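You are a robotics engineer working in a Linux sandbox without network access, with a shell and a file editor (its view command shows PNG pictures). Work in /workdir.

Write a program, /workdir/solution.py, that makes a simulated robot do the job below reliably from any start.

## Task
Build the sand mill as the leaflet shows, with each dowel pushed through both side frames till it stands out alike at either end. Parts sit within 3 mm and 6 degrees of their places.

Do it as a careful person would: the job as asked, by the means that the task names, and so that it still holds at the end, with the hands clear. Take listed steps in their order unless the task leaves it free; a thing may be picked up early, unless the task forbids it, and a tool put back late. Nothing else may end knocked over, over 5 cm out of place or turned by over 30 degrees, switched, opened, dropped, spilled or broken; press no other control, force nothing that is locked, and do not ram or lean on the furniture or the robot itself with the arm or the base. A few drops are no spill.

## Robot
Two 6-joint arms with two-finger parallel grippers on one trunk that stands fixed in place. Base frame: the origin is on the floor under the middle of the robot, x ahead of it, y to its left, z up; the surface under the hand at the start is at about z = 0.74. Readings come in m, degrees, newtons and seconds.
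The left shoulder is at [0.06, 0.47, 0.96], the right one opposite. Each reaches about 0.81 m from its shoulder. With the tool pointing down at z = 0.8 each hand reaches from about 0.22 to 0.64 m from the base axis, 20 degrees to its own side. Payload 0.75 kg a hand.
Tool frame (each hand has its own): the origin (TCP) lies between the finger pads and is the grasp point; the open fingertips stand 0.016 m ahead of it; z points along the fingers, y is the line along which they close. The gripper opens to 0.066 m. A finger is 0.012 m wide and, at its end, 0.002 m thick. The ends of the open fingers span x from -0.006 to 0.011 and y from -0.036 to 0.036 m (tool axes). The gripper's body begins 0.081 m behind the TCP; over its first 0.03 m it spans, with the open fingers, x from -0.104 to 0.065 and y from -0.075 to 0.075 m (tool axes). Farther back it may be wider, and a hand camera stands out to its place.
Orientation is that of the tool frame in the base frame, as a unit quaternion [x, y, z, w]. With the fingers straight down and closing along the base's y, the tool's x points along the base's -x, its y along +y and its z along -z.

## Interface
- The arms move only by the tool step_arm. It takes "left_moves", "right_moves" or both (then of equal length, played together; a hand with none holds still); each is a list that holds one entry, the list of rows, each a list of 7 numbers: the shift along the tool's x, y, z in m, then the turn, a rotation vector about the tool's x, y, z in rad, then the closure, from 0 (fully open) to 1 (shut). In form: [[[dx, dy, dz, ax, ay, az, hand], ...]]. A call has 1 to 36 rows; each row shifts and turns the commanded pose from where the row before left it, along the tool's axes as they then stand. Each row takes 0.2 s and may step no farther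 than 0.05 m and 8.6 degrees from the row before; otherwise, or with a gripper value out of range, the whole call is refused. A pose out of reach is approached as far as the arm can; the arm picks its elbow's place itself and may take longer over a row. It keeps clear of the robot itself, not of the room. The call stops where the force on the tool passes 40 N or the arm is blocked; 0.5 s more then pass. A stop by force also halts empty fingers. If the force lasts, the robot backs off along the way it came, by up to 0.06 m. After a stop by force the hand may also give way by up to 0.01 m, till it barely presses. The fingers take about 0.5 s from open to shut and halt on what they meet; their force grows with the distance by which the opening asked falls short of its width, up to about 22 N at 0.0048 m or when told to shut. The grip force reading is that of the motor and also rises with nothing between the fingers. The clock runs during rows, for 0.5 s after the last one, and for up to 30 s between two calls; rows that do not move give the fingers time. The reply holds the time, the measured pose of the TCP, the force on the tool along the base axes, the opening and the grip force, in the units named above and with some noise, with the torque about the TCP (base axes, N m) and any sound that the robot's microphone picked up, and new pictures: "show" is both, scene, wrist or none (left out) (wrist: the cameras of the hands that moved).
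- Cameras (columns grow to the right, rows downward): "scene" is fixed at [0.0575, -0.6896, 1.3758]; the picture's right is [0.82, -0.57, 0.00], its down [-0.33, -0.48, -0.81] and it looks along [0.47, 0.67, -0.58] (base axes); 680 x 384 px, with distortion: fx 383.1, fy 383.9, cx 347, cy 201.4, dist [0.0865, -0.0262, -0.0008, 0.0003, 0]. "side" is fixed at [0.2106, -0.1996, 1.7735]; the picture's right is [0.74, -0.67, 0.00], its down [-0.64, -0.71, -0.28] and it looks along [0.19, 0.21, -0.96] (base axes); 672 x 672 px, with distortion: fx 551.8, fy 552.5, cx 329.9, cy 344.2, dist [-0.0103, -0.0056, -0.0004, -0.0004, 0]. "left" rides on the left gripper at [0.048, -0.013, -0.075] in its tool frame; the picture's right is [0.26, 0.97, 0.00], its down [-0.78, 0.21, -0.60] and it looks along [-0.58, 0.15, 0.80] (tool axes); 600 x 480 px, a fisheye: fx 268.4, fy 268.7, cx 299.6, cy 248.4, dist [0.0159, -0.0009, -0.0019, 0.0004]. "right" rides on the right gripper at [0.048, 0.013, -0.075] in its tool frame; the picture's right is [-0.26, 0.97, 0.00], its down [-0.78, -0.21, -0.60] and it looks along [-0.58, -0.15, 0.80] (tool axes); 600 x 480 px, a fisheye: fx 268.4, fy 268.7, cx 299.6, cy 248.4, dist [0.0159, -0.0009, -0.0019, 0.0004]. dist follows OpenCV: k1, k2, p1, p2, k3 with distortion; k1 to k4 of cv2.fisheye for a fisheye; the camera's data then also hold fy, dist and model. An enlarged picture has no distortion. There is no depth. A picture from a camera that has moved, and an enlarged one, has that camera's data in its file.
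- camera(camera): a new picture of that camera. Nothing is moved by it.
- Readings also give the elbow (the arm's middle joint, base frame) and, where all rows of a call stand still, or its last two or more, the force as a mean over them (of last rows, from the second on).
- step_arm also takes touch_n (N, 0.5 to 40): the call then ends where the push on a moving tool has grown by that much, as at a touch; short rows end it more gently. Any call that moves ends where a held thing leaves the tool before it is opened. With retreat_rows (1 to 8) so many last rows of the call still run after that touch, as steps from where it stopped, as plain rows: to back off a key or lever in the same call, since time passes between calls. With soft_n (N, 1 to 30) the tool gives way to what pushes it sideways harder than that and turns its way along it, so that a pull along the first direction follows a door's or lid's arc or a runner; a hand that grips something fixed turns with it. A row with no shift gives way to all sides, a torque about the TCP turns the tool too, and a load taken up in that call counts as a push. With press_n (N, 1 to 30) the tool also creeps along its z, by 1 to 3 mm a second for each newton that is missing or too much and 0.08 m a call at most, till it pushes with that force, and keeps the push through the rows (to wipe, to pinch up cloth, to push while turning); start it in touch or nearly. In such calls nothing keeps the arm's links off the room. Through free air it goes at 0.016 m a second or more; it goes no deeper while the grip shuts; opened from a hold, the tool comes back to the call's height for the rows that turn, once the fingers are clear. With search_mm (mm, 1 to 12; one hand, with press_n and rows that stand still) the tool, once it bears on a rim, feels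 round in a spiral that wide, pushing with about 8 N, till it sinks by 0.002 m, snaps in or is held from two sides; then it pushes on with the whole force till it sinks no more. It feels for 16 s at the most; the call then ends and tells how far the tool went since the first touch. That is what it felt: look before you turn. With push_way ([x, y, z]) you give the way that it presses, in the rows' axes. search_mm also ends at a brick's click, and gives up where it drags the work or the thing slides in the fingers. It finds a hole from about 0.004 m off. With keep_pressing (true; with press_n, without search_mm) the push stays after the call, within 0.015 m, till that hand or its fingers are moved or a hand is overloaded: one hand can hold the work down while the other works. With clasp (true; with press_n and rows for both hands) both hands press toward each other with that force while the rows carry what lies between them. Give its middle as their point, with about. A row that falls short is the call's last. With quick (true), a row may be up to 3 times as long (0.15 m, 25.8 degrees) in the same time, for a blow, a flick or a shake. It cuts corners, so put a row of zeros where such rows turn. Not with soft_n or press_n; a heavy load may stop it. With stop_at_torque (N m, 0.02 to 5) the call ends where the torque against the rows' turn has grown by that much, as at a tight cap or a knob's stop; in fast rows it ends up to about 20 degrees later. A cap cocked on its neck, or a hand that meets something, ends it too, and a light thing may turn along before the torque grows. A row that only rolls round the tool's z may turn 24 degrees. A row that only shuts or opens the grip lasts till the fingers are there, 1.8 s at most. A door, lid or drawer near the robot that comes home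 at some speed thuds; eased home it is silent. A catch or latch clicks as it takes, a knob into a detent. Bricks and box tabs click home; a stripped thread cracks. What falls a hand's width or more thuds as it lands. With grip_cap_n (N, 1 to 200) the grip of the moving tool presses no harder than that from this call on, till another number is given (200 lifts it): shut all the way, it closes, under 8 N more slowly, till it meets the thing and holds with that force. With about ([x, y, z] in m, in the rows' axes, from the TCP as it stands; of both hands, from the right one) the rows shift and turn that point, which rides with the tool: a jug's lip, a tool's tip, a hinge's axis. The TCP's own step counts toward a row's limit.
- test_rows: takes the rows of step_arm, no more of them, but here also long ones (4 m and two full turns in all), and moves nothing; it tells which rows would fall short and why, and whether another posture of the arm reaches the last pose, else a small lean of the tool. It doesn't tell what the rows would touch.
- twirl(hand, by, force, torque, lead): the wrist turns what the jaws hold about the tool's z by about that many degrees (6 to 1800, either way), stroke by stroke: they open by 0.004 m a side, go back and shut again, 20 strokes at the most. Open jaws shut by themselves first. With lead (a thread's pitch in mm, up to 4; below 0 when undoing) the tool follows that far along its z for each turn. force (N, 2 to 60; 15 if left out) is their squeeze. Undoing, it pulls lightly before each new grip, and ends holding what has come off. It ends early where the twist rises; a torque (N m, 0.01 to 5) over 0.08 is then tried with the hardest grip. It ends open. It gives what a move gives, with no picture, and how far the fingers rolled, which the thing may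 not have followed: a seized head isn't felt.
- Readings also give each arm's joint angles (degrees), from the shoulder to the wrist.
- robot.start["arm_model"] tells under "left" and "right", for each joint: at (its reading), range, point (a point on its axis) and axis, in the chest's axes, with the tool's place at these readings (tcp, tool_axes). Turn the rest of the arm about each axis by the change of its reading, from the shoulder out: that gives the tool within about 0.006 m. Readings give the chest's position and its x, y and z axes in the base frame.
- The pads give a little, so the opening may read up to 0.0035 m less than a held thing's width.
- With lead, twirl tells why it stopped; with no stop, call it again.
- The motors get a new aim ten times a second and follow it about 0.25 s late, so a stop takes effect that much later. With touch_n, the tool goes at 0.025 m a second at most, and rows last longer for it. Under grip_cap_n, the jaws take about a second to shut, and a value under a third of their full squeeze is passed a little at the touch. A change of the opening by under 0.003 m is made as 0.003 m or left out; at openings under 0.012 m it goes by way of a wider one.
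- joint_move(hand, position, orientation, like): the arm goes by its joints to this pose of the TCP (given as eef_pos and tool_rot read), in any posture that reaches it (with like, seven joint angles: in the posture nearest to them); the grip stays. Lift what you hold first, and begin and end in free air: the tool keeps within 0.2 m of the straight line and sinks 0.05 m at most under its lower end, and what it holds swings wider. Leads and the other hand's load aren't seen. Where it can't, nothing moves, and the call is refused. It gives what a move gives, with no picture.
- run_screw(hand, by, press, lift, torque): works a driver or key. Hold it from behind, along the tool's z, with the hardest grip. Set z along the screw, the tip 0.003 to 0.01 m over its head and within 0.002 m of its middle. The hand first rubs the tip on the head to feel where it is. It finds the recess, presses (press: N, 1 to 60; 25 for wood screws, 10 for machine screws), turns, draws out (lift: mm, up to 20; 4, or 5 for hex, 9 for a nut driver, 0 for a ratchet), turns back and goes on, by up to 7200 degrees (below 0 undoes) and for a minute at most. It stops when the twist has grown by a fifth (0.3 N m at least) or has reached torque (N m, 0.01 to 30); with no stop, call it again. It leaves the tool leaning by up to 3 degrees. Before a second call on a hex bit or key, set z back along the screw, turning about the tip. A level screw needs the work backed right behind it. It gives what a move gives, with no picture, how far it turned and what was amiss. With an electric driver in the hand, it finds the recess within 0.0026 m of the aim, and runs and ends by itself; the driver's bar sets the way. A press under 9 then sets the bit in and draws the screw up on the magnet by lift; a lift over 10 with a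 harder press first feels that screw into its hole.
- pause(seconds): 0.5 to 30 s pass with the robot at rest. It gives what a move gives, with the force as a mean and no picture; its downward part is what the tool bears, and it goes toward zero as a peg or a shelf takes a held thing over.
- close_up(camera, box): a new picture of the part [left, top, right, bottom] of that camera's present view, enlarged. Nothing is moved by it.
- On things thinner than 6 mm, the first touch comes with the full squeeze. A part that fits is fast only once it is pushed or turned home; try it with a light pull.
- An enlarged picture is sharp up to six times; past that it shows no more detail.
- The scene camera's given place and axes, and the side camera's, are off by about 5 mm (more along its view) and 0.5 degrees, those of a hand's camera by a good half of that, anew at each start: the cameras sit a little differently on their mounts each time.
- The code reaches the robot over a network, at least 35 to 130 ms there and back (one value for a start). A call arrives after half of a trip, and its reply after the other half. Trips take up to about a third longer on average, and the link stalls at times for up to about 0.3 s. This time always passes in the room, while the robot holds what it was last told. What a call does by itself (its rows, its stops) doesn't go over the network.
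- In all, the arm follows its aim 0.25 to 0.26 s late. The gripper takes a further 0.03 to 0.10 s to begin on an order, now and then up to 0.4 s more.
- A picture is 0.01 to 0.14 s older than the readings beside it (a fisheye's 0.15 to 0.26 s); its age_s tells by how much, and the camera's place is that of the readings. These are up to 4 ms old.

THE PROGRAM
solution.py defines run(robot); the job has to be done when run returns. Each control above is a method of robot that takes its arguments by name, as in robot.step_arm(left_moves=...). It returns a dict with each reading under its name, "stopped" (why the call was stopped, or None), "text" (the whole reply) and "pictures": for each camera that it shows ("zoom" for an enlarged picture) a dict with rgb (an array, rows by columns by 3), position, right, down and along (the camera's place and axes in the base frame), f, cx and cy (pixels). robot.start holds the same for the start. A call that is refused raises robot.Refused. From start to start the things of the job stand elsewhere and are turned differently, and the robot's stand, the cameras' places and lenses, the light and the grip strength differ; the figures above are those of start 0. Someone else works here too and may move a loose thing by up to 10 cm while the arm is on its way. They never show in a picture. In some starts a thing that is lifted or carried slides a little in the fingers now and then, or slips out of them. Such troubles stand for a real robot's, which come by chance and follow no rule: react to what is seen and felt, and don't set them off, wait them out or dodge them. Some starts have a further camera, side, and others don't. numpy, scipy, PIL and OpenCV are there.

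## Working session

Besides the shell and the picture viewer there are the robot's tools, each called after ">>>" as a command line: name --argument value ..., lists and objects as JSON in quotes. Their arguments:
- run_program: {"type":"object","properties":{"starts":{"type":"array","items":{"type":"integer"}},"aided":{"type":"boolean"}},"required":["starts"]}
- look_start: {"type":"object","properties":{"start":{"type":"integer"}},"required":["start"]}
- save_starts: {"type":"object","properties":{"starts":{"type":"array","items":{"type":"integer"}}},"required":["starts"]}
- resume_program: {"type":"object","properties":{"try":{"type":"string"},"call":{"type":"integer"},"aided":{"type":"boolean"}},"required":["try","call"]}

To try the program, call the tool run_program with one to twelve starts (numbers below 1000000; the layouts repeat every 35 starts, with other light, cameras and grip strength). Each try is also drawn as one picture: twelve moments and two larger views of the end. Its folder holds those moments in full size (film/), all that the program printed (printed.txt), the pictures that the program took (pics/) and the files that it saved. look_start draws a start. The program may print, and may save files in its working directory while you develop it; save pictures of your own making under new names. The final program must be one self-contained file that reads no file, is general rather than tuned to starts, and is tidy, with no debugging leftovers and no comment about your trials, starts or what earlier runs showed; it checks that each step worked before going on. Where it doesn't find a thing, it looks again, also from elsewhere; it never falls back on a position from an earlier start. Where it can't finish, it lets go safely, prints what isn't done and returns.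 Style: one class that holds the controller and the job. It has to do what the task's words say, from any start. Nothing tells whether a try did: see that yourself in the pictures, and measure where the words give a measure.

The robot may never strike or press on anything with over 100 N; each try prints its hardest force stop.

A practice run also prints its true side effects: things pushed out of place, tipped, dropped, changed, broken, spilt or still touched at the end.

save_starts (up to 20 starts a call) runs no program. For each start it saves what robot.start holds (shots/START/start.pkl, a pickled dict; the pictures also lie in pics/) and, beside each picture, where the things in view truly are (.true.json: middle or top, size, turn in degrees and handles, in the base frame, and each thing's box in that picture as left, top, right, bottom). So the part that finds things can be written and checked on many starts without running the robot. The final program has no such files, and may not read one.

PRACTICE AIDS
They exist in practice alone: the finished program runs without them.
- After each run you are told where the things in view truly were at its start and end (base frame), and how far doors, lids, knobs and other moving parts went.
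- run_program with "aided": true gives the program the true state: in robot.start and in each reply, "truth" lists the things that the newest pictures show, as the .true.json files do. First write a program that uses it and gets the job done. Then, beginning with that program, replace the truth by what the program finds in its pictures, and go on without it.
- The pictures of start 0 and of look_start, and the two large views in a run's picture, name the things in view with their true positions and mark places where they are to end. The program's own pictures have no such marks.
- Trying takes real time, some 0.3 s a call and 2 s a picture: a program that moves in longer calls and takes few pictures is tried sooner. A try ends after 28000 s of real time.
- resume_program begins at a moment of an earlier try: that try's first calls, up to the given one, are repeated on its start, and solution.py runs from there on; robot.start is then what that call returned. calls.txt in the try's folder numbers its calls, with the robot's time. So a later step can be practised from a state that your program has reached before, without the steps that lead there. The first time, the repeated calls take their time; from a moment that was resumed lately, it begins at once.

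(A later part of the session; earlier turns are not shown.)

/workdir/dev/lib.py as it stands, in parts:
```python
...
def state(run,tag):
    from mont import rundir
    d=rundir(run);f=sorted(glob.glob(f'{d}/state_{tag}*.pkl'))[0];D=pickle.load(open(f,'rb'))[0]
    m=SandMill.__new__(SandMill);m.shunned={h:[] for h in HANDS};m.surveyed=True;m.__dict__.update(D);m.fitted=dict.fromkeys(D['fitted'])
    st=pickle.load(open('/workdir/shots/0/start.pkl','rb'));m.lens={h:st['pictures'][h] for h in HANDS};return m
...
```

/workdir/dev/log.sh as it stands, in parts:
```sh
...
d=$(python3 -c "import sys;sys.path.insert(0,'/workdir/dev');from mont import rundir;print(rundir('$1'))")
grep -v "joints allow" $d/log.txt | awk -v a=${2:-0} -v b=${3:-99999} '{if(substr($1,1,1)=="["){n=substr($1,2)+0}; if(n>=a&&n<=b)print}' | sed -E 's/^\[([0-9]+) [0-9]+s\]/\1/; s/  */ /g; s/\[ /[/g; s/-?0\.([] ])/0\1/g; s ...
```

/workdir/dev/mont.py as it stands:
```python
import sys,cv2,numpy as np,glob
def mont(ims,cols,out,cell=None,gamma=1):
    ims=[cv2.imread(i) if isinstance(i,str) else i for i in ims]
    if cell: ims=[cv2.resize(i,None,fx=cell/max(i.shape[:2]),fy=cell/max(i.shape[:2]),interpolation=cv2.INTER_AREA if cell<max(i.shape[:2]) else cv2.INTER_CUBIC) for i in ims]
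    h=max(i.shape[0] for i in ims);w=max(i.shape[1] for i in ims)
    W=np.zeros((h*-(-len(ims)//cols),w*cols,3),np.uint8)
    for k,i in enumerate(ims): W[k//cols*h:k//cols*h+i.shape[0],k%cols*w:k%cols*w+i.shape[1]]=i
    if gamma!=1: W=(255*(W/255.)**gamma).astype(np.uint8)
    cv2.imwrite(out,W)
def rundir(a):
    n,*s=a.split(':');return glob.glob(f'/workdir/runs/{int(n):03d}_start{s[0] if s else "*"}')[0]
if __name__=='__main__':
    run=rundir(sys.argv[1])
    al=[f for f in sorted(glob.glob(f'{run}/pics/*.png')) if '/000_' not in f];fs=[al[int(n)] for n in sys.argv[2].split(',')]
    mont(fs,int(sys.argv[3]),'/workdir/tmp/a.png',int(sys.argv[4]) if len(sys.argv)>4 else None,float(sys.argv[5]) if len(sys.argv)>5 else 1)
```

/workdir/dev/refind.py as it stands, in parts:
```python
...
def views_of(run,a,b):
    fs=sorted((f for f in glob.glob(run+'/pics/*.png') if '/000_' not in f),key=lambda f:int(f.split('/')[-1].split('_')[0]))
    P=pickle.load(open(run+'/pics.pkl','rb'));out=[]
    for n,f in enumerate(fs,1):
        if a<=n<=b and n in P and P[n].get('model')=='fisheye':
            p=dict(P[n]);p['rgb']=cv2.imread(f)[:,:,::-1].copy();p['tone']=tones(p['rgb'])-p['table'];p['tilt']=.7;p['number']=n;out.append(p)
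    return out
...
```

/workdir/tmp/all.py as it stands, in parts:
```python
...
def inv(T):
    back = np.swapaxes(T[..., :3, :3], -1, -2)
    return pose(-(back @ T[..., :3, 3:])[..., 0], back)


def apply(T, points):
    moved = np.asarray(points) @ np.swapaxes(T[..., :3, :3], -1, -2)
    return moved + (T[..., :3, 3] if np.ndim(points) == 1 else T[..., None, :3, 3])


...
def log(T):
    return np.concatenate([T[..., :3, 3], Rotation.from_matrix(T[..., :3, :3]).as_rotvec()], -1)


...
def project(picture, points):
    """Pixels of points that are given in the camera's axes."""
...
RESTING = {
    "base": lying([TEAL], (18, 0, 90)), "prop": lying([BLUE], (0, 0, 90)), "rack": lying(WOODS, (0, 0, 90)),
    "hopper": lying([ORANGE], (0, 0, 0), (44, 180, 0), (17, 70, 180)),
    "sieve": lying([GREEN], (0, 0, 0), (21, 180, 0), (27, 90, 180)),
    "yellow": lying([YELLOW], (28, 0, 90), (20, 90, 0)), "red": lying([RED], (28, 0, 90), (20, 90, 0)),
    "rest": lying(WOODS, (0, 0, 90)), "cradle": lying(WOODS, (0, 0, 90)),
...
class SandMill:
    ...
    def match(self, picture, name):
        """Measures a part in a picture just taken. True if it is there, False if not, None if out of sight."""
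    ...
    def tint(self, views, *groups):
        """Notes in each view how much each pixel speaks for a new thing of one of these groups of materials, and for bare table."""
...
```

>>> run_program --starts '[1022,1023,1024,1025,1026,1027,1028,1029]' --aided true

```text
start 1022: the program ran to its end; ended at 1687 s after 1190 calls; force stops 0; side effects: none; picture: runs/074_start1022/film.png
truly, at the start (base frame, m): mill base middle [0.391, 0.02, 0.749], turned -89.0 degrees; catch tray middle [0.264, 0.18, 0.753], turned -102.0 degrees; side frame middle [0.503, 0.336, 0.836], turned -84.0 degrees; side frame middle [0.45, 0.33, 0.836], turned -84.0 degrees; paddle wheel middle [0.609, 0.155, 0.768], turned -78.0 degrees; paddle wheel middle [0.447, -0.333, 0.769], turned 107.0 degrees; dowel middle [0.266, -0.122, 0.755], turned -89.0 degrees; dowel middle [0.267, -0.166, 0.755], turned -89.0 degrees; dowel middle [0.268, -0.21, 0.755], turned -89.0 degrees; dowel middle [0.269, -0.254, 0.755], turned -89.0 degrees; top deck middle [0.551, -0.169, 0.755], turned -115.0 degrees; sand hopper middle [0.375, 0.174, 0.762], turned -77.0 degrees; sand sieve middle [0.625, 0.352, 0.75], turned -73.0 degrees; dowel rest middle [0.267, -0.188, 0.748], turned -89.0 degrees; wheel cradle middle [0.395, -0.207, 0.745], turned -83.0 degrees; frame rack middle [0.476, 0.333, 0.749], turned -84.0 degrees
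truly, at the end (base frame, m): mill base middle [0.311, 0.029, 0.749], turned 1.0 degrees; catch tray middle [0.312, 0.029, 0.759], turned 1.0 degrees; side frame middle [0.312, 0.004, 0.836], turned 1.0 degrees; side frame middle [0.311, 0.054, 0.836], turned 1.0 degrees; paddle wheel middle [0.336, 0.032, 0.811], turned -179.0 degrees; paddle wheel middle [0.285, 0.031, 0.851], turned 1.0 degrees; dowel middle [0.335, 0.03, 0.812], turned -179.0 degrees; dowel middle [0.285, 0.029, 0.852], turned -179.0 degrees; dowel middle [0.385, 0.031, 0.909], turned 0.0 degrees; dowel middle [0.238, 0.029, 0.909], turned -180.0 degrees; top deck middle [0.311, 0.029, 0.901], turned 1.0 degrees; sand hopper middle [0.297, 0.03, 0.912], turned -172.0 degrees; sand sieve middle [0.297, 0.03, 0.937], turned -132.0 degrees
Setback: the deck lies badly in the fingers
Setback: the deck can't be passed on
Setback: the deck can't be passed on
Setback: the arm stopped: the held thing left the tool
Setback: the arm stopped: the held thing left the tool
DONE ['tray', 'frame 1', 'frame 2', 'dowel 4', 'yellow', 'dowel 3', 'red', 'deck', 'dowel 2', 'dowel 1', 'hopper', 'sieve'] t 1687.2 calls 1186 cpu 182.389610497

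start 1023: the program ran to its end; ended at 2090 s after 1355 calls; force stops 0; side effects: none; picture: runs/074_start1023/film.png
truly, at the start (base frame, m): mill base middle [0.416, 0.056, 0.749], turned 137.0 degrees; catch tray middle [0.62, 0.07, 0.753], turned -5.0 degrees; side frame middle [0.567, 0.285, 0.836], turned -90.0 degrees; side frame middle [0.513, 0.285, 0.836], turned -90.0 degrees; paddle wheel middle [0.528, -0.335, 0.768], turned -73.0 degrees; paddle wheel middle [0.521, -0.138, 0.768], turned -39.0 degrees; dowel middle [0.339, -0.229, 0.755], turned -82.0 degrees; dowel middle [0.345, -0.273, 0.755], turned -82.0 degrees; dowel middle [0.352, -0.316, 0.755], turned -82.0 degrees; dowel middle [0.358, -0.36, 0.755], turned -82.0 degrees; top deck middle [0.616, -0.286, 0.755], turned -91.0 degrees; sand hopper middle [0.748, 0.259, 0.762], turned -22.0 degrees; sand sieve middle [0.434, 0.235, 0.75], turned -18.0 degrees; frame rack middle [0.54, 0.285, 0.749], turned -90.0 degrees; dowel rest middle [0.348, -0.294, 0.748], turned -82.0 degrees; wheel cradle middle [0.455, -0.27, 0.745], turned -90.0 degrees
truly, at the end (base frame, m): mill base middle [0.388, -0.052, 0.749], turned 170.0 degrees; catch tray middle [0.388, -0.052, 0.759], turned -10.0 degrees; side frame middle [0.384, -0.077, 0.836], turned -10.0 degrees; side frame middle [0.392, -0.028, 0.836], turned -10.0 degrees; paddle wheel middle [0.411, -0.057, 0.811], turned 170.0 degrees; paddle wheel middle [0.362, -0.049, 0.851], turned 170.0 degrees; dowel middle [0.411, -0.056, 0.812], turned 170.0 degrees; dowel middle [0.315, -0.04, 0.909], turned -9.0 degrees; dowel middle [0.461, -0.065, 0.909], turned 171.0 degrees; dowel middle [0.362, -0.048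, 0.852], turned 170.0 degrees; top deck middle [0.388, -0.053, 0.901], turned -9.0 degrees; sand hopper middle [0.374, -0.051, 0.912], turned 36.0 degrees; sand sieve middle [0.375, -0.051, 0.937], turned 52.0 degrees
Setback: the arm stopped: the held thing left the tool
Setback: the arm stopped in row 12 (left hand): the held thing left the tool; the commanded pose is now the measured one
Setback: the arm stopped: the held thing left the tool
Setback: the yellow isn't where it was
Setback: the arm stopped: the held thing left the tool
Setback: the dowel 3 isn't where it was
Setback: the arm stopped: the held thing left the tool
Setback: the fingers missed the dowel 1
Setback: the arm stopped: the held thing left the tool
DONE ['tray', 'frame 1', 'frame 2', 'dowel 4', 'yellow', 'dowel 3', 'red', 'deck', 'dowel 2', 'dowel 1', 'hopper', 'sieve'] t 2089.5 calls 1345 cpu 218.89943882

start 1024: the program ran to its end; ended at 1676 s after 1114 calls; force stops 0; side effects: none; picture: runs/074_start1024/film.png
truly, at the start (base frame, m): mill base middle [0.587, -0.033, 0.749], turned -18.0 degrees; catch tray middle [0.401, -0.103, 0.753], turned 122.0 degrees; side frame middle [0.457, 0.19, 0.836], turned -91.0 degrees; side frame middle [0.403, 0.19, 0.836], turned -91.0 degrees; paddle wheel middle [0.469, -0.445, 0.768], turned -15.0 degrees; paddle wheel middle [0.324, -0.431, 0.768], turned 119.0 degrees; dowel middle [0.337, -0.208, 0.755], turned -93.0 degrees; dowel middle [0.335, -0.251, 0.755], turned -93.0 degrees; dowel middle [0.333, -0.295, 0.755], turned -93.0 degrees; dowel middle [0.33, -0.339, 0.755], turned -93.0 degrees; top deck middle [0.656, -0.248, 0.755], turned -97.0 degrees; sand hopper middle [0.305, 0.315, 0.762],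 turned -162.0 degrees; sand sieve middle [0.671, 0.275, 0.75], turned -91.0 degrees; dowel rest middle [0.334, -0.273, 0.748], turned -93.0 degrees; frame rack middle [0.43, 0.19, 0.749], turned -91.0 degrees; wheel cradle middle [0.455, -0.32, 0.745], turned -90.0 degrees
truly, at the end (base frame, m): mill base middle [0.369, -0.072, 0.749], turned -11.0 degrees; catch tray middle [0.369, -0.072, 0.759], turned 169.0 degrees; side frame middle [0.364, -0.096, 0.836], turned -10.0 degrees; side frame middle [0.374, -0.047, 0.836], turned -11.0 degrees; paddle wheel middle [0.392, -0.077, 0.811], turned -11.0 degrees; paddle wheel middle [0.343, -0.067, 0.851], turned 169.0 degrees; dowel middle [0.393, -0.075, 0.812], turned 169.0 degrees; dowel middle [0.344, -0.066, 0.852], turned 169.0 degrees; dowel middle [0.442, -0.085, 0.909], turned 169.0 degrees; dowel middle [0.296, -0.058, 0.909], turned -11.0 degrees; top deck middle [0.369, -0.072, 0.901], turned -11.0 degrees; sand hopper middle [0.356, -0.07, 0.912], turned -139.0 degrees; sand sieve middle [0.356, -0.07, 0.937], turned -126.0 degrees
Setback: the arm stopped: the held thing left the tool
Setback: the arm stopped: the held thing left the tool
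Setback: the arm stopped: the held thing left the tool
DONE ['tray', 'frame 1', 'frame 2', 'dowel 4', 'yellow', 'dowel 3', 'red', 'deck', 'dowel 2', 'dowel 1', 'hopper', 'sieve'] t 1676.4 calls 1108 cpu 161.921422223

start 1025: the program ran to its end; ended at 2170 s after 1364 calls; force stops 0; side effects: none; picture: runs/074_start1025/film.png
truly, at the start (base frame, m): mill base middle [0.548, -0.166, 0.749], turned 169.0 degrees; catch tray middle [0.363, 0.082, 0.753], turned 18.0 degrees; side frame middle [0.534, 0.06, 0.836], turned -91.0 degrees; side frame middle [0.48, 0.061, 0.836], turned -91.0 degrees; paddle wheel middle [0.595, -0.301, 0.768], turned -143.0 degrees; paddle wheel middle [0.338, -0.15, 0.768], turned -41.0 degrees; dowel middle [0.281, -0.339, 0.755], turned -90.0 degrees; dowel middle [0.281, -0.383, 0.755], turned -90.0 degrees; dowel middle [0.281, -0.427, 0.755], turned -90.0 degrees; dowel middle [0.28, -0.471, 0.755], turned -90.0 degrees; top deck middle [0.498, -0.405, 0.755], turned -89.0 degrees; sand hopper middle [0.297, 0.209, 0.762], turned 142.0 degrees; sand sieve middle [0.391, 0.244, 0.75], turned 114.0 degrees; frame rack middle [0.507, 0.061, 0.749], turned -91.0 degrees; dowel rest middle [0.281, -0.405, 0.748], turned -90.0 degrees; wheel cradle middle [0.405, -0.37, 0.745], turned -90.0 degrees
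truly, at the end (base frame, m): mill base middle [0.325, -0.122, 0.749], turned 165.0 degrees; catch tray middle [0.324, -0.122, 0.759], turned 165.0 degrees; side frame middle [0.318, -0.146, 0.836], turned -15.0 degrees; side frame middle [0.331, -0.098, 0.836], turned -15.0 degrees; paddle wheel middle [0.348, -0.129, 0.811], turned 165.0 degrees; paddle wheel middle [0.299, -0.116, 0.851], turned -14.0 degrees; dowel middle [0.348, -0.128, 0.812], turned 165.0 degrees; dowel middle [0.3, -0.114, 0.852], turned -15.0 degrees; dowel middle [0.396, -0.141, 0.909], turned 165.0 degrees; dowel middle [0.253, -0.103, 0.909], turned -15.0 degrees; top deck middle [0.325, -0.122, 0.901], turned -15.0 degrees; sand hopper middle [0.312, -0.118, 0.912], turned -31.0 degrees; sand sieve middle [0.312, -0.119, 0.937], turned 159.0 degrees; dowel rest middle [0.28, -0.406, 0.748], turned -91.0 degrees
Setback: the red isn't where it was
Setback: the arm stopped in row 9 (left hand): the held thing left the tool; the commanded pose is now the measured one
Setback: the arm stopped: the held thing left the tool
Setback: the arm stopped: the held thing left the tool
Setback: the arm stopped: the held thing left the tool
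Setback: the arm stopped: the held thing left the tool
Setback: the arm stopped: the held thing left the tool
DONE ['tray', 'frame 1', 'frame 2', 'dowel 1', 'yellow', 'dowel 2', 'red', 'deck', 'dowel 3', 'dowel 4', 'hopper', 'sieve'] t 2169.7 calls 1354 cpu 252.079088997

start 1026: the program ran to its end; ended at 2033 s after 1311 calls; force stops 0; side effects: none; picture: runs/074_start1026/film.png
truly, at the start (base frame, m): mill base middle [0.464, 0.197, 0.749], turned -162.0 degrees; catch tray middle [0.326, 0.551, 0.753], turned -98.0 degrees; side frame middle [0.484, 0.403, 0.836], turned -88.0 degrees; side frame middle [0.43, 0.4, 0.836], turned -88.0 degrees; paddle wheel middle [0.421, 0.054, 0.768], turned 13.0 degrees; paddle wheel middle [0.358, -0.385, 0.768], turned -30.0 degrees; dowel middle [0.273, -0.116, 0.755], turned -84.0 degrees; dowel middle [0.278, -0.16, 0.755], turned -84.0 degrees; dowel middle [0.283, -0.203, 0.755], turned -84.0 degrees; dowel middle [0.288, -0.247, 0.755], turned -84.0 degrees; top deck middle [0.507, -0.172, 0.755], turned -87.0 degrees; sand hopper middle [0.264, 0.168, 0.762], turned 54.0 degrees; sand sieve middle [0.388, -0.021, 0.75], turned 0.0 degrees; dowel rest middle [0.28, -0.181, 0.748], turned -84.0 degrees; wheel cradle middle [0.405, -0.17, 0.745], turned -90.0 degrees; deck rest middle [0.507, -0.172, 0.746], turned -87.0 degrees
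truly, at the end (base frame, m): mill base middle [0.324, 0.151, 0.749], turned -165.0 degrees; catch tray middle [0.325, 0.151, 0.759], turned -165.0 degrees; side frame middle [0.331, 0.127, 0.836], turned 15.0 degrees; side frame middle [0.318, 0.175, 0.836], turned 15.0 degrees; paddle wheel middle [0.347, 0.158, 0.811], turned -165.0 degrees; paddle wheel middle [0.299, 0.146, 0.851], turned -165.0 degrees; dowel middle [0.348, 0.157, 0.812], turned -165.0 degrees; dowel middle [0.299, 0.145, 0.852], turned 14.0 degrees; dowel middle [0.396, 0.169, 0.909], turned -165.0 degrees; dowel middle [0.253, 0.133, 0.909], turned 15.0 degrees; top deck middle [0.325, 0.151, 0.901], turned 15.0 degrees; sand hopper middle [0.311, 0.148, 0.912], turned -145.0 degrees; sand sieve middle [0.311, 0.148, 0.937], turned 60.0 degrees
Setback: the arm stopped: the held thing left the tool
Setback: the arm stopped: the held thing left the tool
Setback: the frame 2 isn't where it was
Setback: the arm stopped: the held thing left the tool
Setback: the red isn't where it was
Setback: the arm stopped: the held thing left the tool
Setback: the red didn't stay where it was put
Setback: the deck isn't where it was
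Setback: the arm stopped: the held thing left the tool
DONE ['tray', 'frame 1', 'frame 2', 'dowel 1', 'yellow', 'dowel 2', 'red', 'deck', 'dowel 3', 'dowel 4', 'hopper', 'sieve'] t 2033.3 calls 1301 cpu 210.436634374

start 1027: the program ran to its end; ended at 1940 s after 1301 calls; force stops 0; side effects: none; picture: runs/074_start1027/film.png
truly, at the start (base frame, m): mill base middle [0.542, 0.176, 0.749], turned 157.0 degrees; catch tray middle [0.326, 0.255, 0.753], turned -169.0 degrees; side frame middle [0.562, 0.394, 0.836], turned -104.0 degrees; side frame middle [0.509, 0.407, 0.836], turned -104.0 degrees; paddle wheel middle [0.359, -0.305, 0.768], turned -98.0 degrees; paddle wheel middle [0.543, 0.015, 0.768], turned 161.0 degrees; dowel middle [0.28, -0.065, 0.755], turned -79.0 degrees; dowel middle [0.288, -0.109, 0.755], turned -79.0 degrees; dowel middle [0.297, -0.152, 0.755], turned -79.0 degrees; dowel middle [0.305, -0.195, 0.755], turned -79.0 degrees; top deck middle [0.559, -0.19, 0.755], turned -104.0 degrees; sand hopper middle [0.242, 0.038, 0.762], turned 52.0 degrees; sand sieve middle [0.36, 0.464, 0.75], turned 60.0 degrees; dowel rest middle [0.292, -0.13, 0.748], turned -79.0 degrees; wheel cradle middle [0.405, -0.17, 0.745], turned -90.0 degrees; deck rest middle [0.559, -0.19, 0.746], turned -104.0 degrees
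truly, at the end (base frame, m): mill base middle [0.398, 0.111, 0.749], turned -164.0 degrees; catch tray middle [0.398, 0.111, 0.759], turned -164.0 degrees; side frame middle [0.405, 0.087, 0.836], turned 16.0 degrees; side frame middle [0.392, 0.135, 0.836], turned 16.0 degrees; paddle wheel middle [0.421, 0.118, 0.811], turned 16.0 degrees; paddle wheel middle [0.373, 0.105, 0.851], turned -164.0 degrees; dowel middle [0.421, 0.117, 0.812], turned -164.0 degrees; dowel middle [0.374, 0.104, 0.852], turned -164.0 degrees; dowel middle [0.47, 0.131, 0.909], turned 16.0 degrees; dowel middle [0.327, 0.091, 0.909], turned -165.0 degrees; top deck middle [0.398, 0.111, 0.901], turned 15.0 degrees; sand hopper middle [0.384, 0.107, 0.912], turned -115.0 degrees; sand sieve middle [0.385, 0.107, 0.937], turned -57.0 degrees
Setback: the base isn't where it was
Setback: the arm stopped: the held thing left the tool
Setback: the arm stopped: the held thing left the tool
Setback: the arm stopped: the held thing left the tool
Setback: the arm stopped in row 7 (left hand): the held thing left the tool; the commanded pose is now the measured one
DONE ['tray', 'frame 1', 'frame 2', 'dowel 4', 'yellow', 'dowel 3', 'red', 'deck', 'dowel 2', 'dowel 1', 'hopper', 'sieve'] t 1939.5 calls 1295 cpu 163.939879723

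start 1028: the program ran to its end; ended at 2580 s after 1446 calls; force stops 0; side effects: sand mill dowel on the floor; picture: runs/074_start1028/film.png
truly, at the start (base frame, m): mill base middle [0.55, 0.104, 0.749], turned -64.0 degrees; catch tray middle [0.356, 0.36, 0.753], turned -54.0 degrees; side frame middle [0.541, 0.398, 0.836], turned -90.0 degrees; side frame middle [0.487, 0.398, 0.836], turned -90.0 degrees; paddle wheel middle [0.349, -0.323, 0.768], turned 47.0 degrees; paddle wheel middle [0.476, -0.215, 0.772], turned -90.0 degrees; dowel middle [0.358, -0.048, 0.755], turned -87.0 degrees; dowel middle [0.361, -0.092, 0.755], turned -87.0 degrees; dowel middle [0.364, -0.136, 0.755], turned -87.0 degrees; dowel middle [0.366, -0.18, 0.755], turned -87.0 degrees; top deck middle [0.658, -0.142, 0.755], turned -118.0 degrees; sand hopper middle [0.304, 0.482, 0.762], turned 166.0 degrees; sand sieve middle [0.66, 0.311, 0.75], turned 2.0 degrees; dowel rest middle [0.362, -0.113, 0.748], turned -87.0 degrees; wheel cradle middle [0.476, -0.167, 0.745], turned -90.0 degrees; frame rack middle [0.514, 0.398, 0.749], turned -90.0 degrees
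truly, at the end (base frame, m): mill base middle [0.372, 0.091, 0.749], turned 0.0 degrees; catch tray middle [0.372, 0.091, 0.759], turned -180.0 degrees; side frame middle [0.372, 0.066, 0.836], turned 0.0 degrees; side frame middle [0.372, 0.116, 0.836], turned 0.0 degrees; paddle wheel middle [0.396, 0.092, 0.811], turned 178.0 degrees; paddle wheel middle [0.346, 0.093, 0.851], turned 0.0 degrees; dowel middle [0.396, 0.09, 0.812], turned 0.0 degrees; dowel middle [0.346, 0.091, 0.852], turned -180.0 degrees; dowel middle [0.446, 0.092, 0.909], turned -180.0 degrees; dowel middle [0.836, -0.658, 0.005], turned -42.0 degrees; top deck middle [0.372, 0.09, 0.901], turned 0.0 degrees; sand hopper middle [0.304, 0.482, 0.762], turned 166.0 degrees; sand sieve middle [0.66, 0.311, 0.75], turned 2.0 degrees; dowel rest middle [0.354, 0.369, 0.748], turned -111.0 degrees
Setback: the arm stopped: the held thing left the tool
Setback: the yellow isn't where it was
Setback: the arm stopped: the held thing left the tool
Setback: the arm stopped: the held thing left the tool
Setback: the arm stopped: the held thing left the tool
Setback: the arm stopped: the held thing left the tool
Setback: the dowel 1 isn't where it was
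Setback: the dowel 1 isn't where it was
Setback: the dowel 1 isn't where it was
Setback: the dowel 1 isn't where it was
Setback: the dowel 1 isn't where it was
Setback: the dowel 1 isn't where it was
Setback: the dowel 1 isn't where it was
NOT DONE ['tray', 'frame 1', 'frame 2', 'dowel 4', 'yellow', 'dowel 3', 'red', 'deck', 'dowel 2'] t 2580.0 calls 1436 cpu 317.599634677

start 1029: the program ran to its end; ended at 678 s after 402 calls; force stops 0; side effects: none; picture: runs/074_start1029/film.png
truly, at the start (base frame, m): mill base middle [0.512, 0.097, 0.749], turned -119.0 degrees; catch tray middle [0.353, 0.438, 0.753], turned 10.0 degrees; side frame middle [0.632, 0.335, 0.836], turned -104.0 degrees; side frame middle [0.579, 0.349, 0.836], turned -104.0 degrees; paddle wheel middle [0.655, 0.071, 0.768], turned 99.0 degrees; paddle wheel middle [0.439, -0.088, 0.768], turned -175.0 degrees; dowel middle [0.325, -0.165, 0.755], turned -92.0 degrees; dowel middle [0.324, -0.209, 0.755], turned -92.0 degrees; dowel middle [0.322, -0.253, 0.755], turned -92.0 degrees; dowel middle [0.321, -0.297, 0.755], turned -92.0 degrees; top deck middle [0.618, -0.237, 0.755], turned -104.0 degrees; sand hopper middle [0.324, 0.176, 0.762], turned -37.0 degrees; sand sieve middle [0.325, 0.028, 0.75], turned -58.0 degrees; dowel rest middle [0.323, -0.23, 0.748], turned -92.0 degrees; wheel cradle middle [0.455, -0.22, 0.745], turned -90.0 degrees; deck rest middle [0.618, -0.237, 0.746], turned -104.0 degrees
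truly, at the end (base frame, m): mill base middle [0.372, 0.062, 0.749], turned -165.0 degrees; catch tray middle [0.372, 0.062, 0.759], turned 15.0 degrees; side frame middle [0.379, 0.038, 0.836], turned 15.0 degrees; side frame middle [0.365, 0.086, 0.836], turned 15.0 degrees; paddle wheel middle [0.601, 0.113, 0.769], turned 151.0 degrees; paddle wheel middle [0.343, -0.1, 0.769], turned -180.0 degrees; dowel middle [0.332, -0.263, 0.764], turned -56.0 degrees; dowel middle [0.324, -0.209, 0.755], turned -92.0 degrees; dowel middle [0.322, -0.253, 0.755], turned -92.0 degrees; dowel middle [0.321, -0.297, 0.755], turned -92.0 degrees; top deck middle [0.618, -0.237, 0.755], turned -104.0 degrees; sand hopper middle [0.342, 0.249, 0.762], turned -38.0 degrees; sand sieve middle [0.44, 0.333, 0.75], turned -52.0 degrees
Setback: the arm stopped: the held thing left the tool
Setback: the arm stopped: the held thing left the tool
Giving up: the dowel 4 can't be found
NOT DONE ['tray', 'frame 1', 'frame 2'] t 677.7 calls 398 cpu 99.79366672
```

```bash
cd /workdir; for s in 1022 1023 1024 1025 1026 1027 1028 1029; do echo "== $s"; grep -a -E "INJECT|LANDED|SETBACK|FOUND|survey_anew|glimpses" runs/074_start$s/log.txt | awk '/SETBACK|INJECT/{s=1} s' | sed -E "s/\['(assemble|g)'.*//; s/np.float64//g; s/  +/ /g" | grep -a -v "the arm stopped: the held" | cut -c1-150; done
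```

```text
== 1022
[563 838s] SETBACK ('the deck lies badly in the fingers',) 
[564 840s] SETBACK ("the deck can't be passed on",) 
[565 848s] SETBACK ("the deck can't be passed on",) 
[575 886s] FOUND deck [ 566.5 -419.1 740.4 -0.4 0.4 -112. ] 11.3
[639 978s] INJECT drop dowel 2 right [ 380. -197. 865.] near ['pin', 'hand_over']
[640 984s] LANDED ([0.336, 0.03, 0.812], 79) ([0.286, 0.028, 0.852], 34) ([0.338, -0.197, 0.747], 81) ([0.268, -0.254, 0.755], 8) ([0.267, -0.187, 0.7
[648 996s] FOUND dowel 2 [ 340.5 -192.7 747.5 -4.1 -2.7 52.5] 7.4
[1033 1498s] INJECT drop hopper left [312. 43. 957.] near ['seat']
[1034 1502s] LANDED ([0.283, 0.282, 0.763], 68)
[1044 1517s] FOUND hopper [296.8 272. 758.6 41.8 -65.1 -99.6] 8.1
== 1023
[31 77s] INJECT drop red right [ 593. -257. 878.] near ['move']
[32 84s] LANDED ([0.528, -0.335, 0.768], 0) ([0.515, -0.236, 0.76], 90) ([0.452, -0.271, 0.745], 0)
[49 119s] FOUND red [ 514.2 -237.7 760.1 90. -10.5 -9.8] 6.5
[78 196s] SETBACK ('the arm stopped in row 12 (left hand): the held thing left the tool; the commanded pose is now the measured one',) 
[86 208s] FOUND base [383.4 -48.7 758. 0. -0. -9.1] 9.1
[260 475s] INJECT drop dowel 4 right [ 400. -85. 1003.] near ['axle', 'take_up', 'hand_over']
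[261 479s] LANDED ([0.385, -0.151, 0.745], 136) ([0.345, -0.273, 0.755], 8) ([0.352, -0.317, 0.755], 8) ([0.348, -0.294, 0.748], 0)
[269 490s] FOUND dowel 4 [ 383.5 -151.2 743.5 0. 0. -84.7] 7.0
[325 595s] SETBACK ("the yellow isn't where it was", 'yellow') 
[333 609s] FOUND yellow [ 516.3 -427.1 768.1 19.7 16.6 -96.1] 5.7
[521 871s] INJECT drop dowel 3 right [ 386. -190. 872.] near ['axle', 'take_up', 'hand_over']
[522 875s] LANDED ([0.411, -0.057, 0.812], 57) ([0.344, -0.258, 0.761], 11) ([0.352, -0.317, 0.755], 8) ([0.358, -0.36, 0.755], 8) ([0.348, -0.294, 0.
[541 913s] glimpses [0.27 0.27 0.25 0.26 0.25 0.27 0.26 0.26]
[541 913s] survey_anew dowel
[560 957s] FOUND dowel 1 [ 359.2 -361.2 752.5 0.6 -0. 98.5] 4.8
[560 957s] FOUND dowel 2 [ 352.1 -316.8 753.5 0.5 -3.3 97.6] 5.7
[560 957s] FOUND dowel 3 [ 360.9 -268.5 779.1 17.6 -10.3 92.5] 1.9
[578 1002s] SETBACK ("the dowel 3 isn't where it was", 'dowel 3') 
[595 1039s] glimpses [0.34 0.31 0.33 0.35 0.34 0.33 0.34 0.35]
[595 1039s] survey_anew dowel
[618 1086s] FOUND dowel 1 [ 365.6 -260. 770.3 -0.6 2. -87. ] 2.8
[618 1086s] FOUND dowel 2 [ 352.1 -313.2 757.7 10.8 9. -82.6] 5.6
[618 1086s] FOUND dowel 3 [ 358.9 -357.3 749.7 9.8 8.7 -81.7] 4.9
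[867 1420s] INJECT drop dowel 2 right [ 425. -334. 936.] near ['pin', 'hand_over']
[868 1424s] LANDED ([0.344, -0.259, 0.761], 11) ([0.399, -0.31, 0.753], 124) ([0.348, -0.295, 0.748], 0)
[876 1436s] FOUND dowel 2 [ 398.8 -312. 753.5 -3.6 3.3 -86.3] 6.3
[1040 1669s] SETBACK ('the fingers missed the dowel 1', 'dowel 1') 
[1049 1686s] FOUND dowel 1 [ 344.1 -260.1 759.7 1.1 -1. -90.2] 6.1
[1243 1938s] INJECT drop hopper left [ 585. 197. 1027.] near ['seat']
[1244 1943s] LANDED ([0.753, 0.208, 0.763], 68)
[1252 1955s] FOUND hopper [771. 218.6 760.5 51.1 -62. -85.8] 3.8
== 1024
[78 163s] INJECT drop tray right [ 483. -112. 900.] near ['seat']
[79 167s] LANDED ([0.497, -0.2, 0.759], 90)
[87 179s] FOUND tray [ 487.1 -184.2 760.3 93.1 4.9 4.7] 7.4
[169 324s] INJECT drop frame 1 left [389. -39. 875.] near ['seat']
[170 327s] LANDED ([0.457, 0.19, 0.836], 0) ([0.398, -0.026, 0.765], 75)
[179 346s] FOUND frame 1 [418.2 48.3 745.9 74.3 -12.2 -15.7] 11.1
[517 849s] INJECT drop red right [ 365. -255. 1036.] near ['axle']
[518 856s] LANDED ([0.393, -0.078, 0.811], 2) ([0.424, -0.199, 0.76], 90) ([0.456, -0.324, 0.745], 0)
[530 879s] glimpses [0.28 0.27 0.27 0.29 0.29 0.26 0.26 0.26]
[530 879s] FOUND red [ 421.5 -195.2 760.2 -79.9 -47.6 49. ] 5.5
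== 1025
[47 110s] SETBACK ("the red isn't where it was", 'red') 
[53 120s] FOUND red [389. -99.9 767.8 16.6 24.1 -69.3] 5.3
[125 286s] SETBACK ('the arm stopped in row 9 (left hand): the held thing left the tool; the commanded pose is now the measured one',) 
[133 299s] FOUND tray [345.4 61.8 740.4 0.5 0.4 7.6] 9.4
[204 417s] INJECT drop frame 1 left [345. -36. 889.] free ['seat']
[205 422s] LANDED ([0.534, 0.06, 0.836], 0) ([0.399, -0.094, 0.772], 90)
[223 461s] glimpses [0.54 0.37 0.37 0.41 0.48 0.47 0.27 0.37]
[223 461s] FOUND frame 1 [326.1 -62.6 771.6 74.1 57.1 47.5] 44.3
[314 630s] INJECT drop frame 2 right [ 375. -259. 929.] near ['seat']
[315 634s] LANDED ([0.527, -0.212, 0.743], 90) ([0.332, -0.098, 0.836], 0)
[324 650s] FOUND frame 2 [ 453.7 -179.8 743. -57.1 85.5 -85.5] 16.0
[427 815s] FOUND yellow [ 666.7 -245.7 769.3 -3.1 23.7 37.7] 5.3
[470 892s] INJECT drop yellow right [ 397. -224. 969.] near ['axle']
[471 896s] LANDED ([0.35, -0.406, 0.762], 90) ([0.405, -0.373, 0.745], 0)
[483 922s] glimpses [0.12 0.12 0.11 0.1 0.11 0.11 0.1 0.11]
[483 922s] FOUND yellow [ 348.1 -404. 762.5 -69. 58. -69.2] 5.0
[648 1158s] INJECT drop dowel 2 right [ 434. -349. 802.] near ['axle', 'take_up', 'hand_over']
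[649 1162s] LANDED ([0.349, -0.128, 0.812], 38) ([0.366, -0.36, 0.748], 13) ([0.28, -0.428, 0.755], 8) ([0.28, -0.472, 0.755], 8) ([0.281, -0.405, 0.7
[657 1178s] FOUND dowel 2 [ 363.5 -358.4 749.6 -2. -1.7 79.8] 5.8
[1205 1962s] INJECT drop hopper left [344. -50. 975.] near ['seat']
[1206 1967s] LANDED ([0.346, 0.166, 0.762], 180)
[1214 1980s] FOUND hopper [343.7 168. 784.8 178.7 0.9 2.2] 2.7
== 1026
[33 78s] INJECT drop hopper left [297. 295. 802.] free ['move']
[34 82s] LANDED ([0.265, 0.287, 0.763], 68)
[44 99s] FOUND hopper [ 277.1 269. 759.5 23.3 -87. -126.8] 7.4
[137 250s] INJECT drop frame 1 left [403. 348. 891.] near ['seat']
[138 253s] LANDED ([0.491, 0.403, 0.836], 5) ([0.458, 0.322, 0.797], 75)
[156 302s] glimpses [0.3 0.28 0.29 0.28 0.29 0.24 0.23 0.25]
[156 302s] FOUND frame 1 [385.5 325.5 777.3 -42.2 67.4 -59.9] 48.3
[239 441s] SETBACK ("the frame 2 isn't where it was", 'frame 2') 
[247 456s] FOUND frame 2 [487.8 402.8 758.6 -4.3 3.9 -87.6] 15.5
[271 508s] INJECT drop frame 2 left [414. 76. 995.] near ['seat']
[272 512s] LANDED ([0.387, -0.092, 0.763], 92) ([0.317, 0.174, 0.836], 0)
[280 526s] FOUND frame 2 [433.2 -31.2 766.5 89.1 -27.7 -30.6] 12.8
[292 560s] FOUND yellow [631.7 92.6 768. -2.1 14.3 18.4] 6.1
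[530 897s] SETBACK ("the red isn't where it was", 'red') 
[536 906s] FOUND red [ 319.2 -434.9 770.7 2.3 8.1 -34.7] 5.8
[564 962s] INJECT drop red right [ 429. -312. 824.] free ['axle', 'take_up', 'move']
[565 967s] LANDED ([0.471, -0.287, 0.76], 90) ([0.405, -0.17, 0.745], 0)
[583 1005s] FOUND red [ 467.3 -290.2 760.2 89.8 -5.9 -7.6] 5.3
[619 1094s] SETBACK ("the red didn't stay where it was put", 'red') 
[626 1106s] FOUND red [522. 13.9 770.2 -1. 14.9 -60.3] 5.6
[814 1381s] SETBACK ("the deck isn't where it was", 'deck') 
[820 1394s] FOUND deck [ 485.3 -80.3 747.4 -1.9 -5. -115.7] 11.8
[841 1430s] INJECT drop deck right [370. -26. 860.] near ['seat', 'hand_over']
[842 1437s] LANDED ([0.38, -0.076, 0.762], 17) ([0.507, -0.173, 0.746], 0)
[850 1451s] FOUND deck [379.2 -77.4 759.4 17. -6.9 -88.1] 10.0
== 1027
[33 93s] SETBACK ("the base isn't where it was", 'base') 
[44 116s] FOUND base [553.4 105. 758.4 0.1 0.2 -20.4] 11.5
[729 1116s] INJECT drop deck right [ 530. -139. 808.] near ['seat', 'hand_over']
[730 1122s] LANDED ([0.552, -0.182, 0.755], 0) ([0.56, -0.19, 0.746], 0)
[739 1143s] FOUND deck [ 552.7 -189.6 751. -0.3 0.1 -102.6] 11.9
[1095 1648s] INJECT drop hopper left [325. 271. 863.] free ['seat']
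[1096 1653s] LANDED ([0.28, 0.335, 0.763], 68)
[1106 1667s] FOUND hopper [ 295.7 312.1 759.6 18.9 -90.6 -131. ] 7.2
[1178 1774s] INJECT drop sieve left [386. 445. 816.] free ['seat']
[1179 1778s] LANDED ([0.355, 0.466, 0.75], 0)
[1187 1790s] FOUND sieve [367.1 460.9 741. 2.8 -0.4 -6.4] 6.4
[1219 1831s] SETBACK ('the arm stopped in row 7 (left hand): the held thing left the tool; the commanded pose is now the measured one',) 
[1227 1846s] FOUND sieve [365.1 452.8 742.8 5.8 5. -1.9] 4.2
== 1028
[142 260s] INJECT drop frame 2 left [562. 387. 867.] near ['seat']
[143 263s] LANDED ([0.54, 0.397, 0.836], 0)
[151 277s] FOUND frame 2 [537.5 395.6 757.2 -0.3 -0.2 -89.7] 13.1
[226 403s] SETBACK ("the yellow isn't where it was", 'yellow') 
[234 417s] FOUND yellow [ 406.6 -416.7 768. 4.1 11.4 -34.3] 5.0
[321 584s] INJECT drop dowel 4 right [453. -92. 859.] near ['axle', 'take_up']
[322 588s] LANDED ([0.42, -0.095, 0.747], 70) ([0.361, -0.092, 0.755], 8) ([0.364, -0.136, 0.755], 8) ([0.366, -0.18, 0.755], 8) ([0.362, -0.113, 0.74
[330 604s] FOUND dowel 4 [416.6 -94. 750.3 -2.1 -0.7 34.2] 7.6
[526 911s] INJECT drop red right [474. -85. 834.] near ['axle', 'take_up', 'move', 'hand_over']
[527 917s] LANDED ([0.396, 0.093, 0.811], 91) ([0.427, -0.157, 0.765], 96) ([0.476, -0.167, 0.745], 0)
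[546 955s] FOUND red [ 422.8 -159.4 764. 93.6 3.4 19. ] 5.6
[620 1106s] INJECT drop dowel 3 left [ 391. -163. 917.] near ['axle', 'take_up', 'hand_over']
[621 1111s] LANDED ([0.435, -0.118, 0.745], 110) ([0.355, -0.137, 0.755], 11) ([0.36, -0.18, 0.755], 16) ([0.361, -0.114, 0.748], 0)
[631 1130s] FOUND dowel 3 [ 429.9 -120.8 744.7 1.4 -0.2 -3.5] 6.0
[1030 1693s] INJECT drop dowel 1 left [ 381. -194. 881.] near ['pin', 'hand_over']
[1031 1699s] LANDED ([0.361, -0.114, 0.748], 0)
[1054 1747s] glimpses [0.31 0.29 0.29 0.28 0.29 0.29 0.29 0.28]
[1054 1747s] survey_anew dowel
[1088 1828s] FOUND dowel 1 [333.4 -74.7 754.9 -7.6 -0.2 2.9] 1.9
[1106 1869s] SETBACK ("the dowel 1 isn't where it was", 'dowel 1') 
[1124 1908s] glimpses [0.3 0.28 0.28 0.32 0.29 0.31 0.27 0.27]
[1124 1908s] survey_anew dowel
[1145 1957s] FOUND dowel 1 [ 385.7 -158.5 754.8 8.5 0.5 6.5] 2.5
[1178 2020s] SETBACK ("the dowel 1 isn't where it was", 'dowel 1') 
[1207 2088s] glimpses [0.6 0.6 0.6 0.6 0.6 0.6 0.6 0.6]
[1207 2088s] survey_anew dowel
[1225 2133s] FOUND dowel 1 [330.3 314.4 744.8 -1.3 1. -60.6] 2.4
[1246 2171s] SETBACK ("the dowel 1 isn't where it was", 'dowel 1') 
[1261 2203s] glimpses [0.6 0.6 0.57 0.6 0.6 0.57 0.6 0.58]
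[1261 2203s] survey_anew dowel
[1279 2247s] FOUND dowel 1 [355.9 329. 777.9 -2.6 0.5 -21.2] 2.3
[1298 2282s] SETBACK ("the dowel 1 isn't where it was", 'dowel 1') 
[1315 2319s] glimpses [0.6 0.6 0.6 0.6 0.6 0.6 0.6 0.6]
[1315 2319s] survey_anew dowel
[1334 2364s] FOUND dowel 1 [362.7 326.9 743.5 0. -0. -20.6] 1.5
[1352 2395s] SETBACK ("the dowel 1 isn't where it was", 'dowel 1') 
[1368 2428s] glimpses [0.6 0.6 0.6 0.6 0.6 0.6 0.6 0.6]
[1368 2428s] survey_anew dowel
[1387 2473s] FOUND dowel 1 [358.9 327.8 745.8 2.8 -0.3 -14.6] 2.0
[1405 2509s] SETBACK ("the dowel 1 isn't where it was", 'dowel 1') 
[1416 2532s] FOUND dowel 1 [383.5 385. 762.4 7.3 -1.4 -18.7] 3.3
[1434 2570s] SETBACK ("the dowel 1 isn't where it was", 'dowel 1') 
== 1029
[169 257s] INJECT drop frame 1 left [573. 375. 887.] near ['seat']
[170 261s] LANDED ([0.631, 0.335, 0.836], 0) ([0.478, 0.385, 0.763], 90)
[178 274s] FOUND frame 1 [551.4 356.4 763.1 57.9 -83.6 -82.8] 15.5
[326 505s] INJECT drop dowel 1 left [ 363. -214. 902.] near ['axle', 'take_up', 'hand_over']
[327 510s] LANDED ([0.332, -0.263, 0.764], 4) ([0.324, -0.209, 0.755], 11) ([0.322, -0.253, 0.755], 8) ([0.321, -0.297, 0.755], 8) ([0.323, -0.23, 0.7
[345 544s] glimpses [0.2 0.2 0.19 0.18 0.16 0.18 0.18 0.15]
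[345 544s] survey_anew dowel
[363 584s] FOUND dowel 1 [ 318.2 -211.5 754.6 0.7 -0.8 -93.1] 6.2
[363 584s] FOUND dowel 2 [ 316.2 -254.3 756.1 -0.9 -1.3 -93.4] 3.8
[363 584s] FOUND dowel 3 [ 314.1 -298. 755.7 0. -0.7 -92.8] 5.5
```

```bash
cd /workdir && export OMP_NUM_THREADS=1 OPENBLAS_NUM_THREADS=1; cat > tmp/g4.py <<'EOF'
import sys
src=open('/workdir/tmp/g2.py').read().split("if __name__")[0];exec(src)
def finds(d):
    L=open(d+'/log.txt',errors='ignore').read().split('\n');p=0;cur=None;out=[]
    for l in L:
        g=re.match(r'\[(\d+) \d+s\] +(.*)',l)
        if not g: continue
        n,t=int(g[1]),g[2]
        if t.startswith('find '): cur=dict(d=d,n=n,name=t[5:].strip(),p=p,k=0);out.append(cur)
        elif cur and t.startswith('watch'): cur['k']+=1
        elif cur and t.startswith(('survey','FOUND')): p=max(p,cur['p']+cur['k']);cur=None
        elif (h:=re.match(r'm\d+ p(\d+)',t)): p=max(p,int(h[1]))
    return out
def setup(run,n):
    d=rundir(run);c=next(c for c in finds(d) if c['n']>=n)
    tags=[int(os.path.basename(f).split('_')[1]) for f in glob.glob(d+'/state_*.pkl')];tag=max(t for t in tags if t<=c['n'])
    m=state(run,f'{tag}_');V=views_of(d,c['p']+1,c['p']+c['k']);return m,V,c['name']
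if __name__=='__main__':
    m,V,name=setup(sys.argv[1],int(sys.argv[2]));focus=np.array(eval(sys.argv[3]));m.kind.pop(name,None);kind=name.split()[0]
    m.tint(V,RESTING[kind][0][2],RESTING[kind][-1][2]);ims=[];cs=[]
    for v in V:
        c=project(v,apply(inv(v['eye']),focus));x,y=np.clip(c-80,0,[440,320]).astype(int);crop=lambda im:cv2.resize(im[y:y+160,x:x+160],None,fx=2,fy=2,interpolation=cv2.INTER_CUBIC)
        ims.append(crop(v['rgb'][:,:,::-1].copy()));c=v['colour'];cs.append(crop(np.uint8(np.stack([(-c).clip(0)*400,c.clip(0)*400,0*c],-1))))
    mont(ims+cs,len(V),'/workdir/tmp/a.png',260,.8)
EOF
python3 tmp/g4.py 74:1029 326 "[.332,-.263,.764]"; cp tmp/a.png tmp/b.png; python3 tmp/g4.py 74:1023 521 "[.344,-.258,.761]"
```

```text
Traceback (most recent call last):
  File "/workdir/tmp/g4.py", line 2, in <module>
    src=open('/workdir/tmp/g2.py').read().split("if __name__")[0];exec(src)
                                                                  ~~~~^^^^^
  File "<string>", line 2
    exec(open('/workdir/dev/refind.py').read().split("
                                                     ^
SyntaxError: unterminated string literal (detected at line 2)
Traceback (most recent call last):
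  File "/workdir/tmp/g4.py", line 2, in <module>
    src=open('/workdir/tmp/g2.py').read().split("if __name__")[0];exec(src)
                                                                  ~~~~^^^^^
  File "<string>", line 2
    exec(open('/workdir/dev/refind.py').read().split("
                                                     ^
SyntaxError: unterminated string literal (detected at line 2)
```

View /workdir/tmp/b.png

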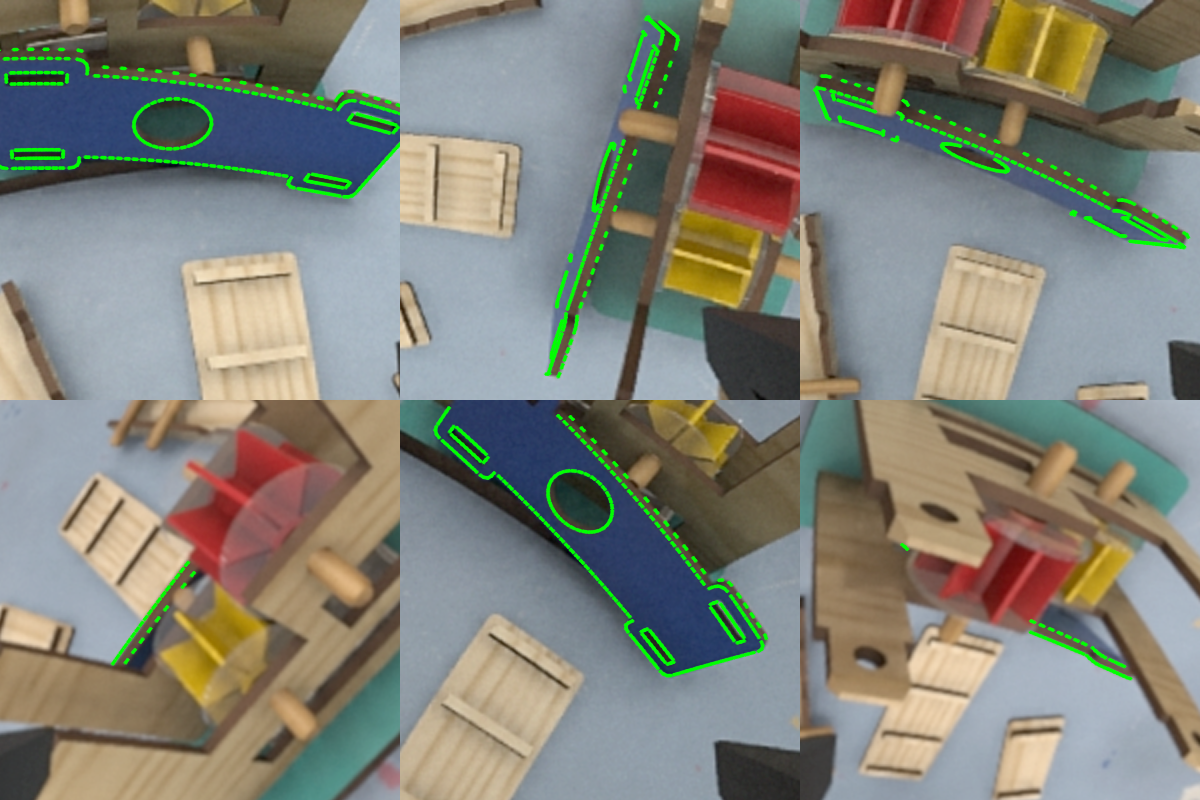

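View /workdir/tmp/a.png

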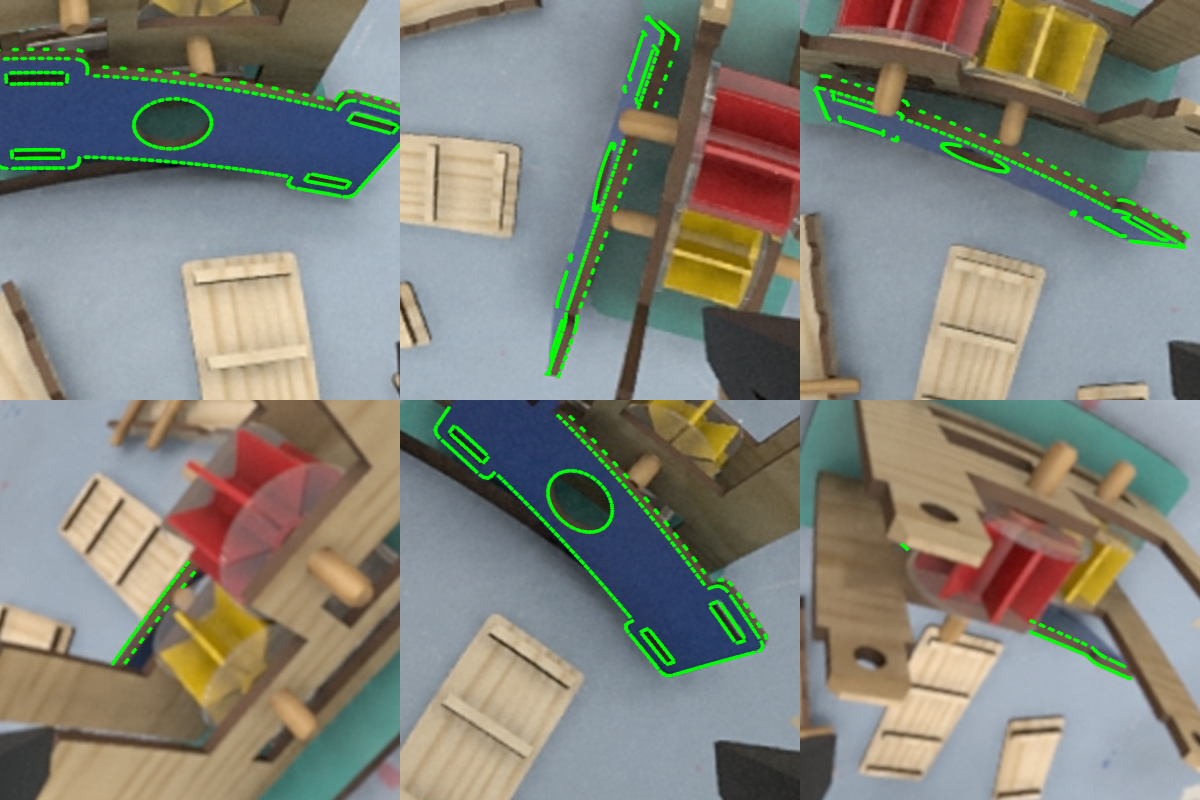

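```bash
cd /workdir && export OMP_NUM_THREADS=1 OPENBLAS_NUM_THREADS=1; python3 - <<'EOF'
s=open('tmp/g4.py').read().split('\n')
s[1]="import re,os\nexec(open('/workdir/dev/refind.py').read().split('if __name__')[0])"
open('tmp/g4.py','w').write('\n'.join(s))
EOF
python3 tmp/g4.py 74:1029 326 "[.332,-.263,.764]" && cp tmp/a.png tmp/b.png && python3 tmp/g4.py 74:1023 521 "[.344,-.258,.761]" && python3 -c "
import cv2,numpy as np
cv2.imwrite('tmp/a.png',np.vstack([cv2.imread('tmp/b.png'),cv2.imread('tmp/a.png')]))" && echo ok
```

```text
ok
```

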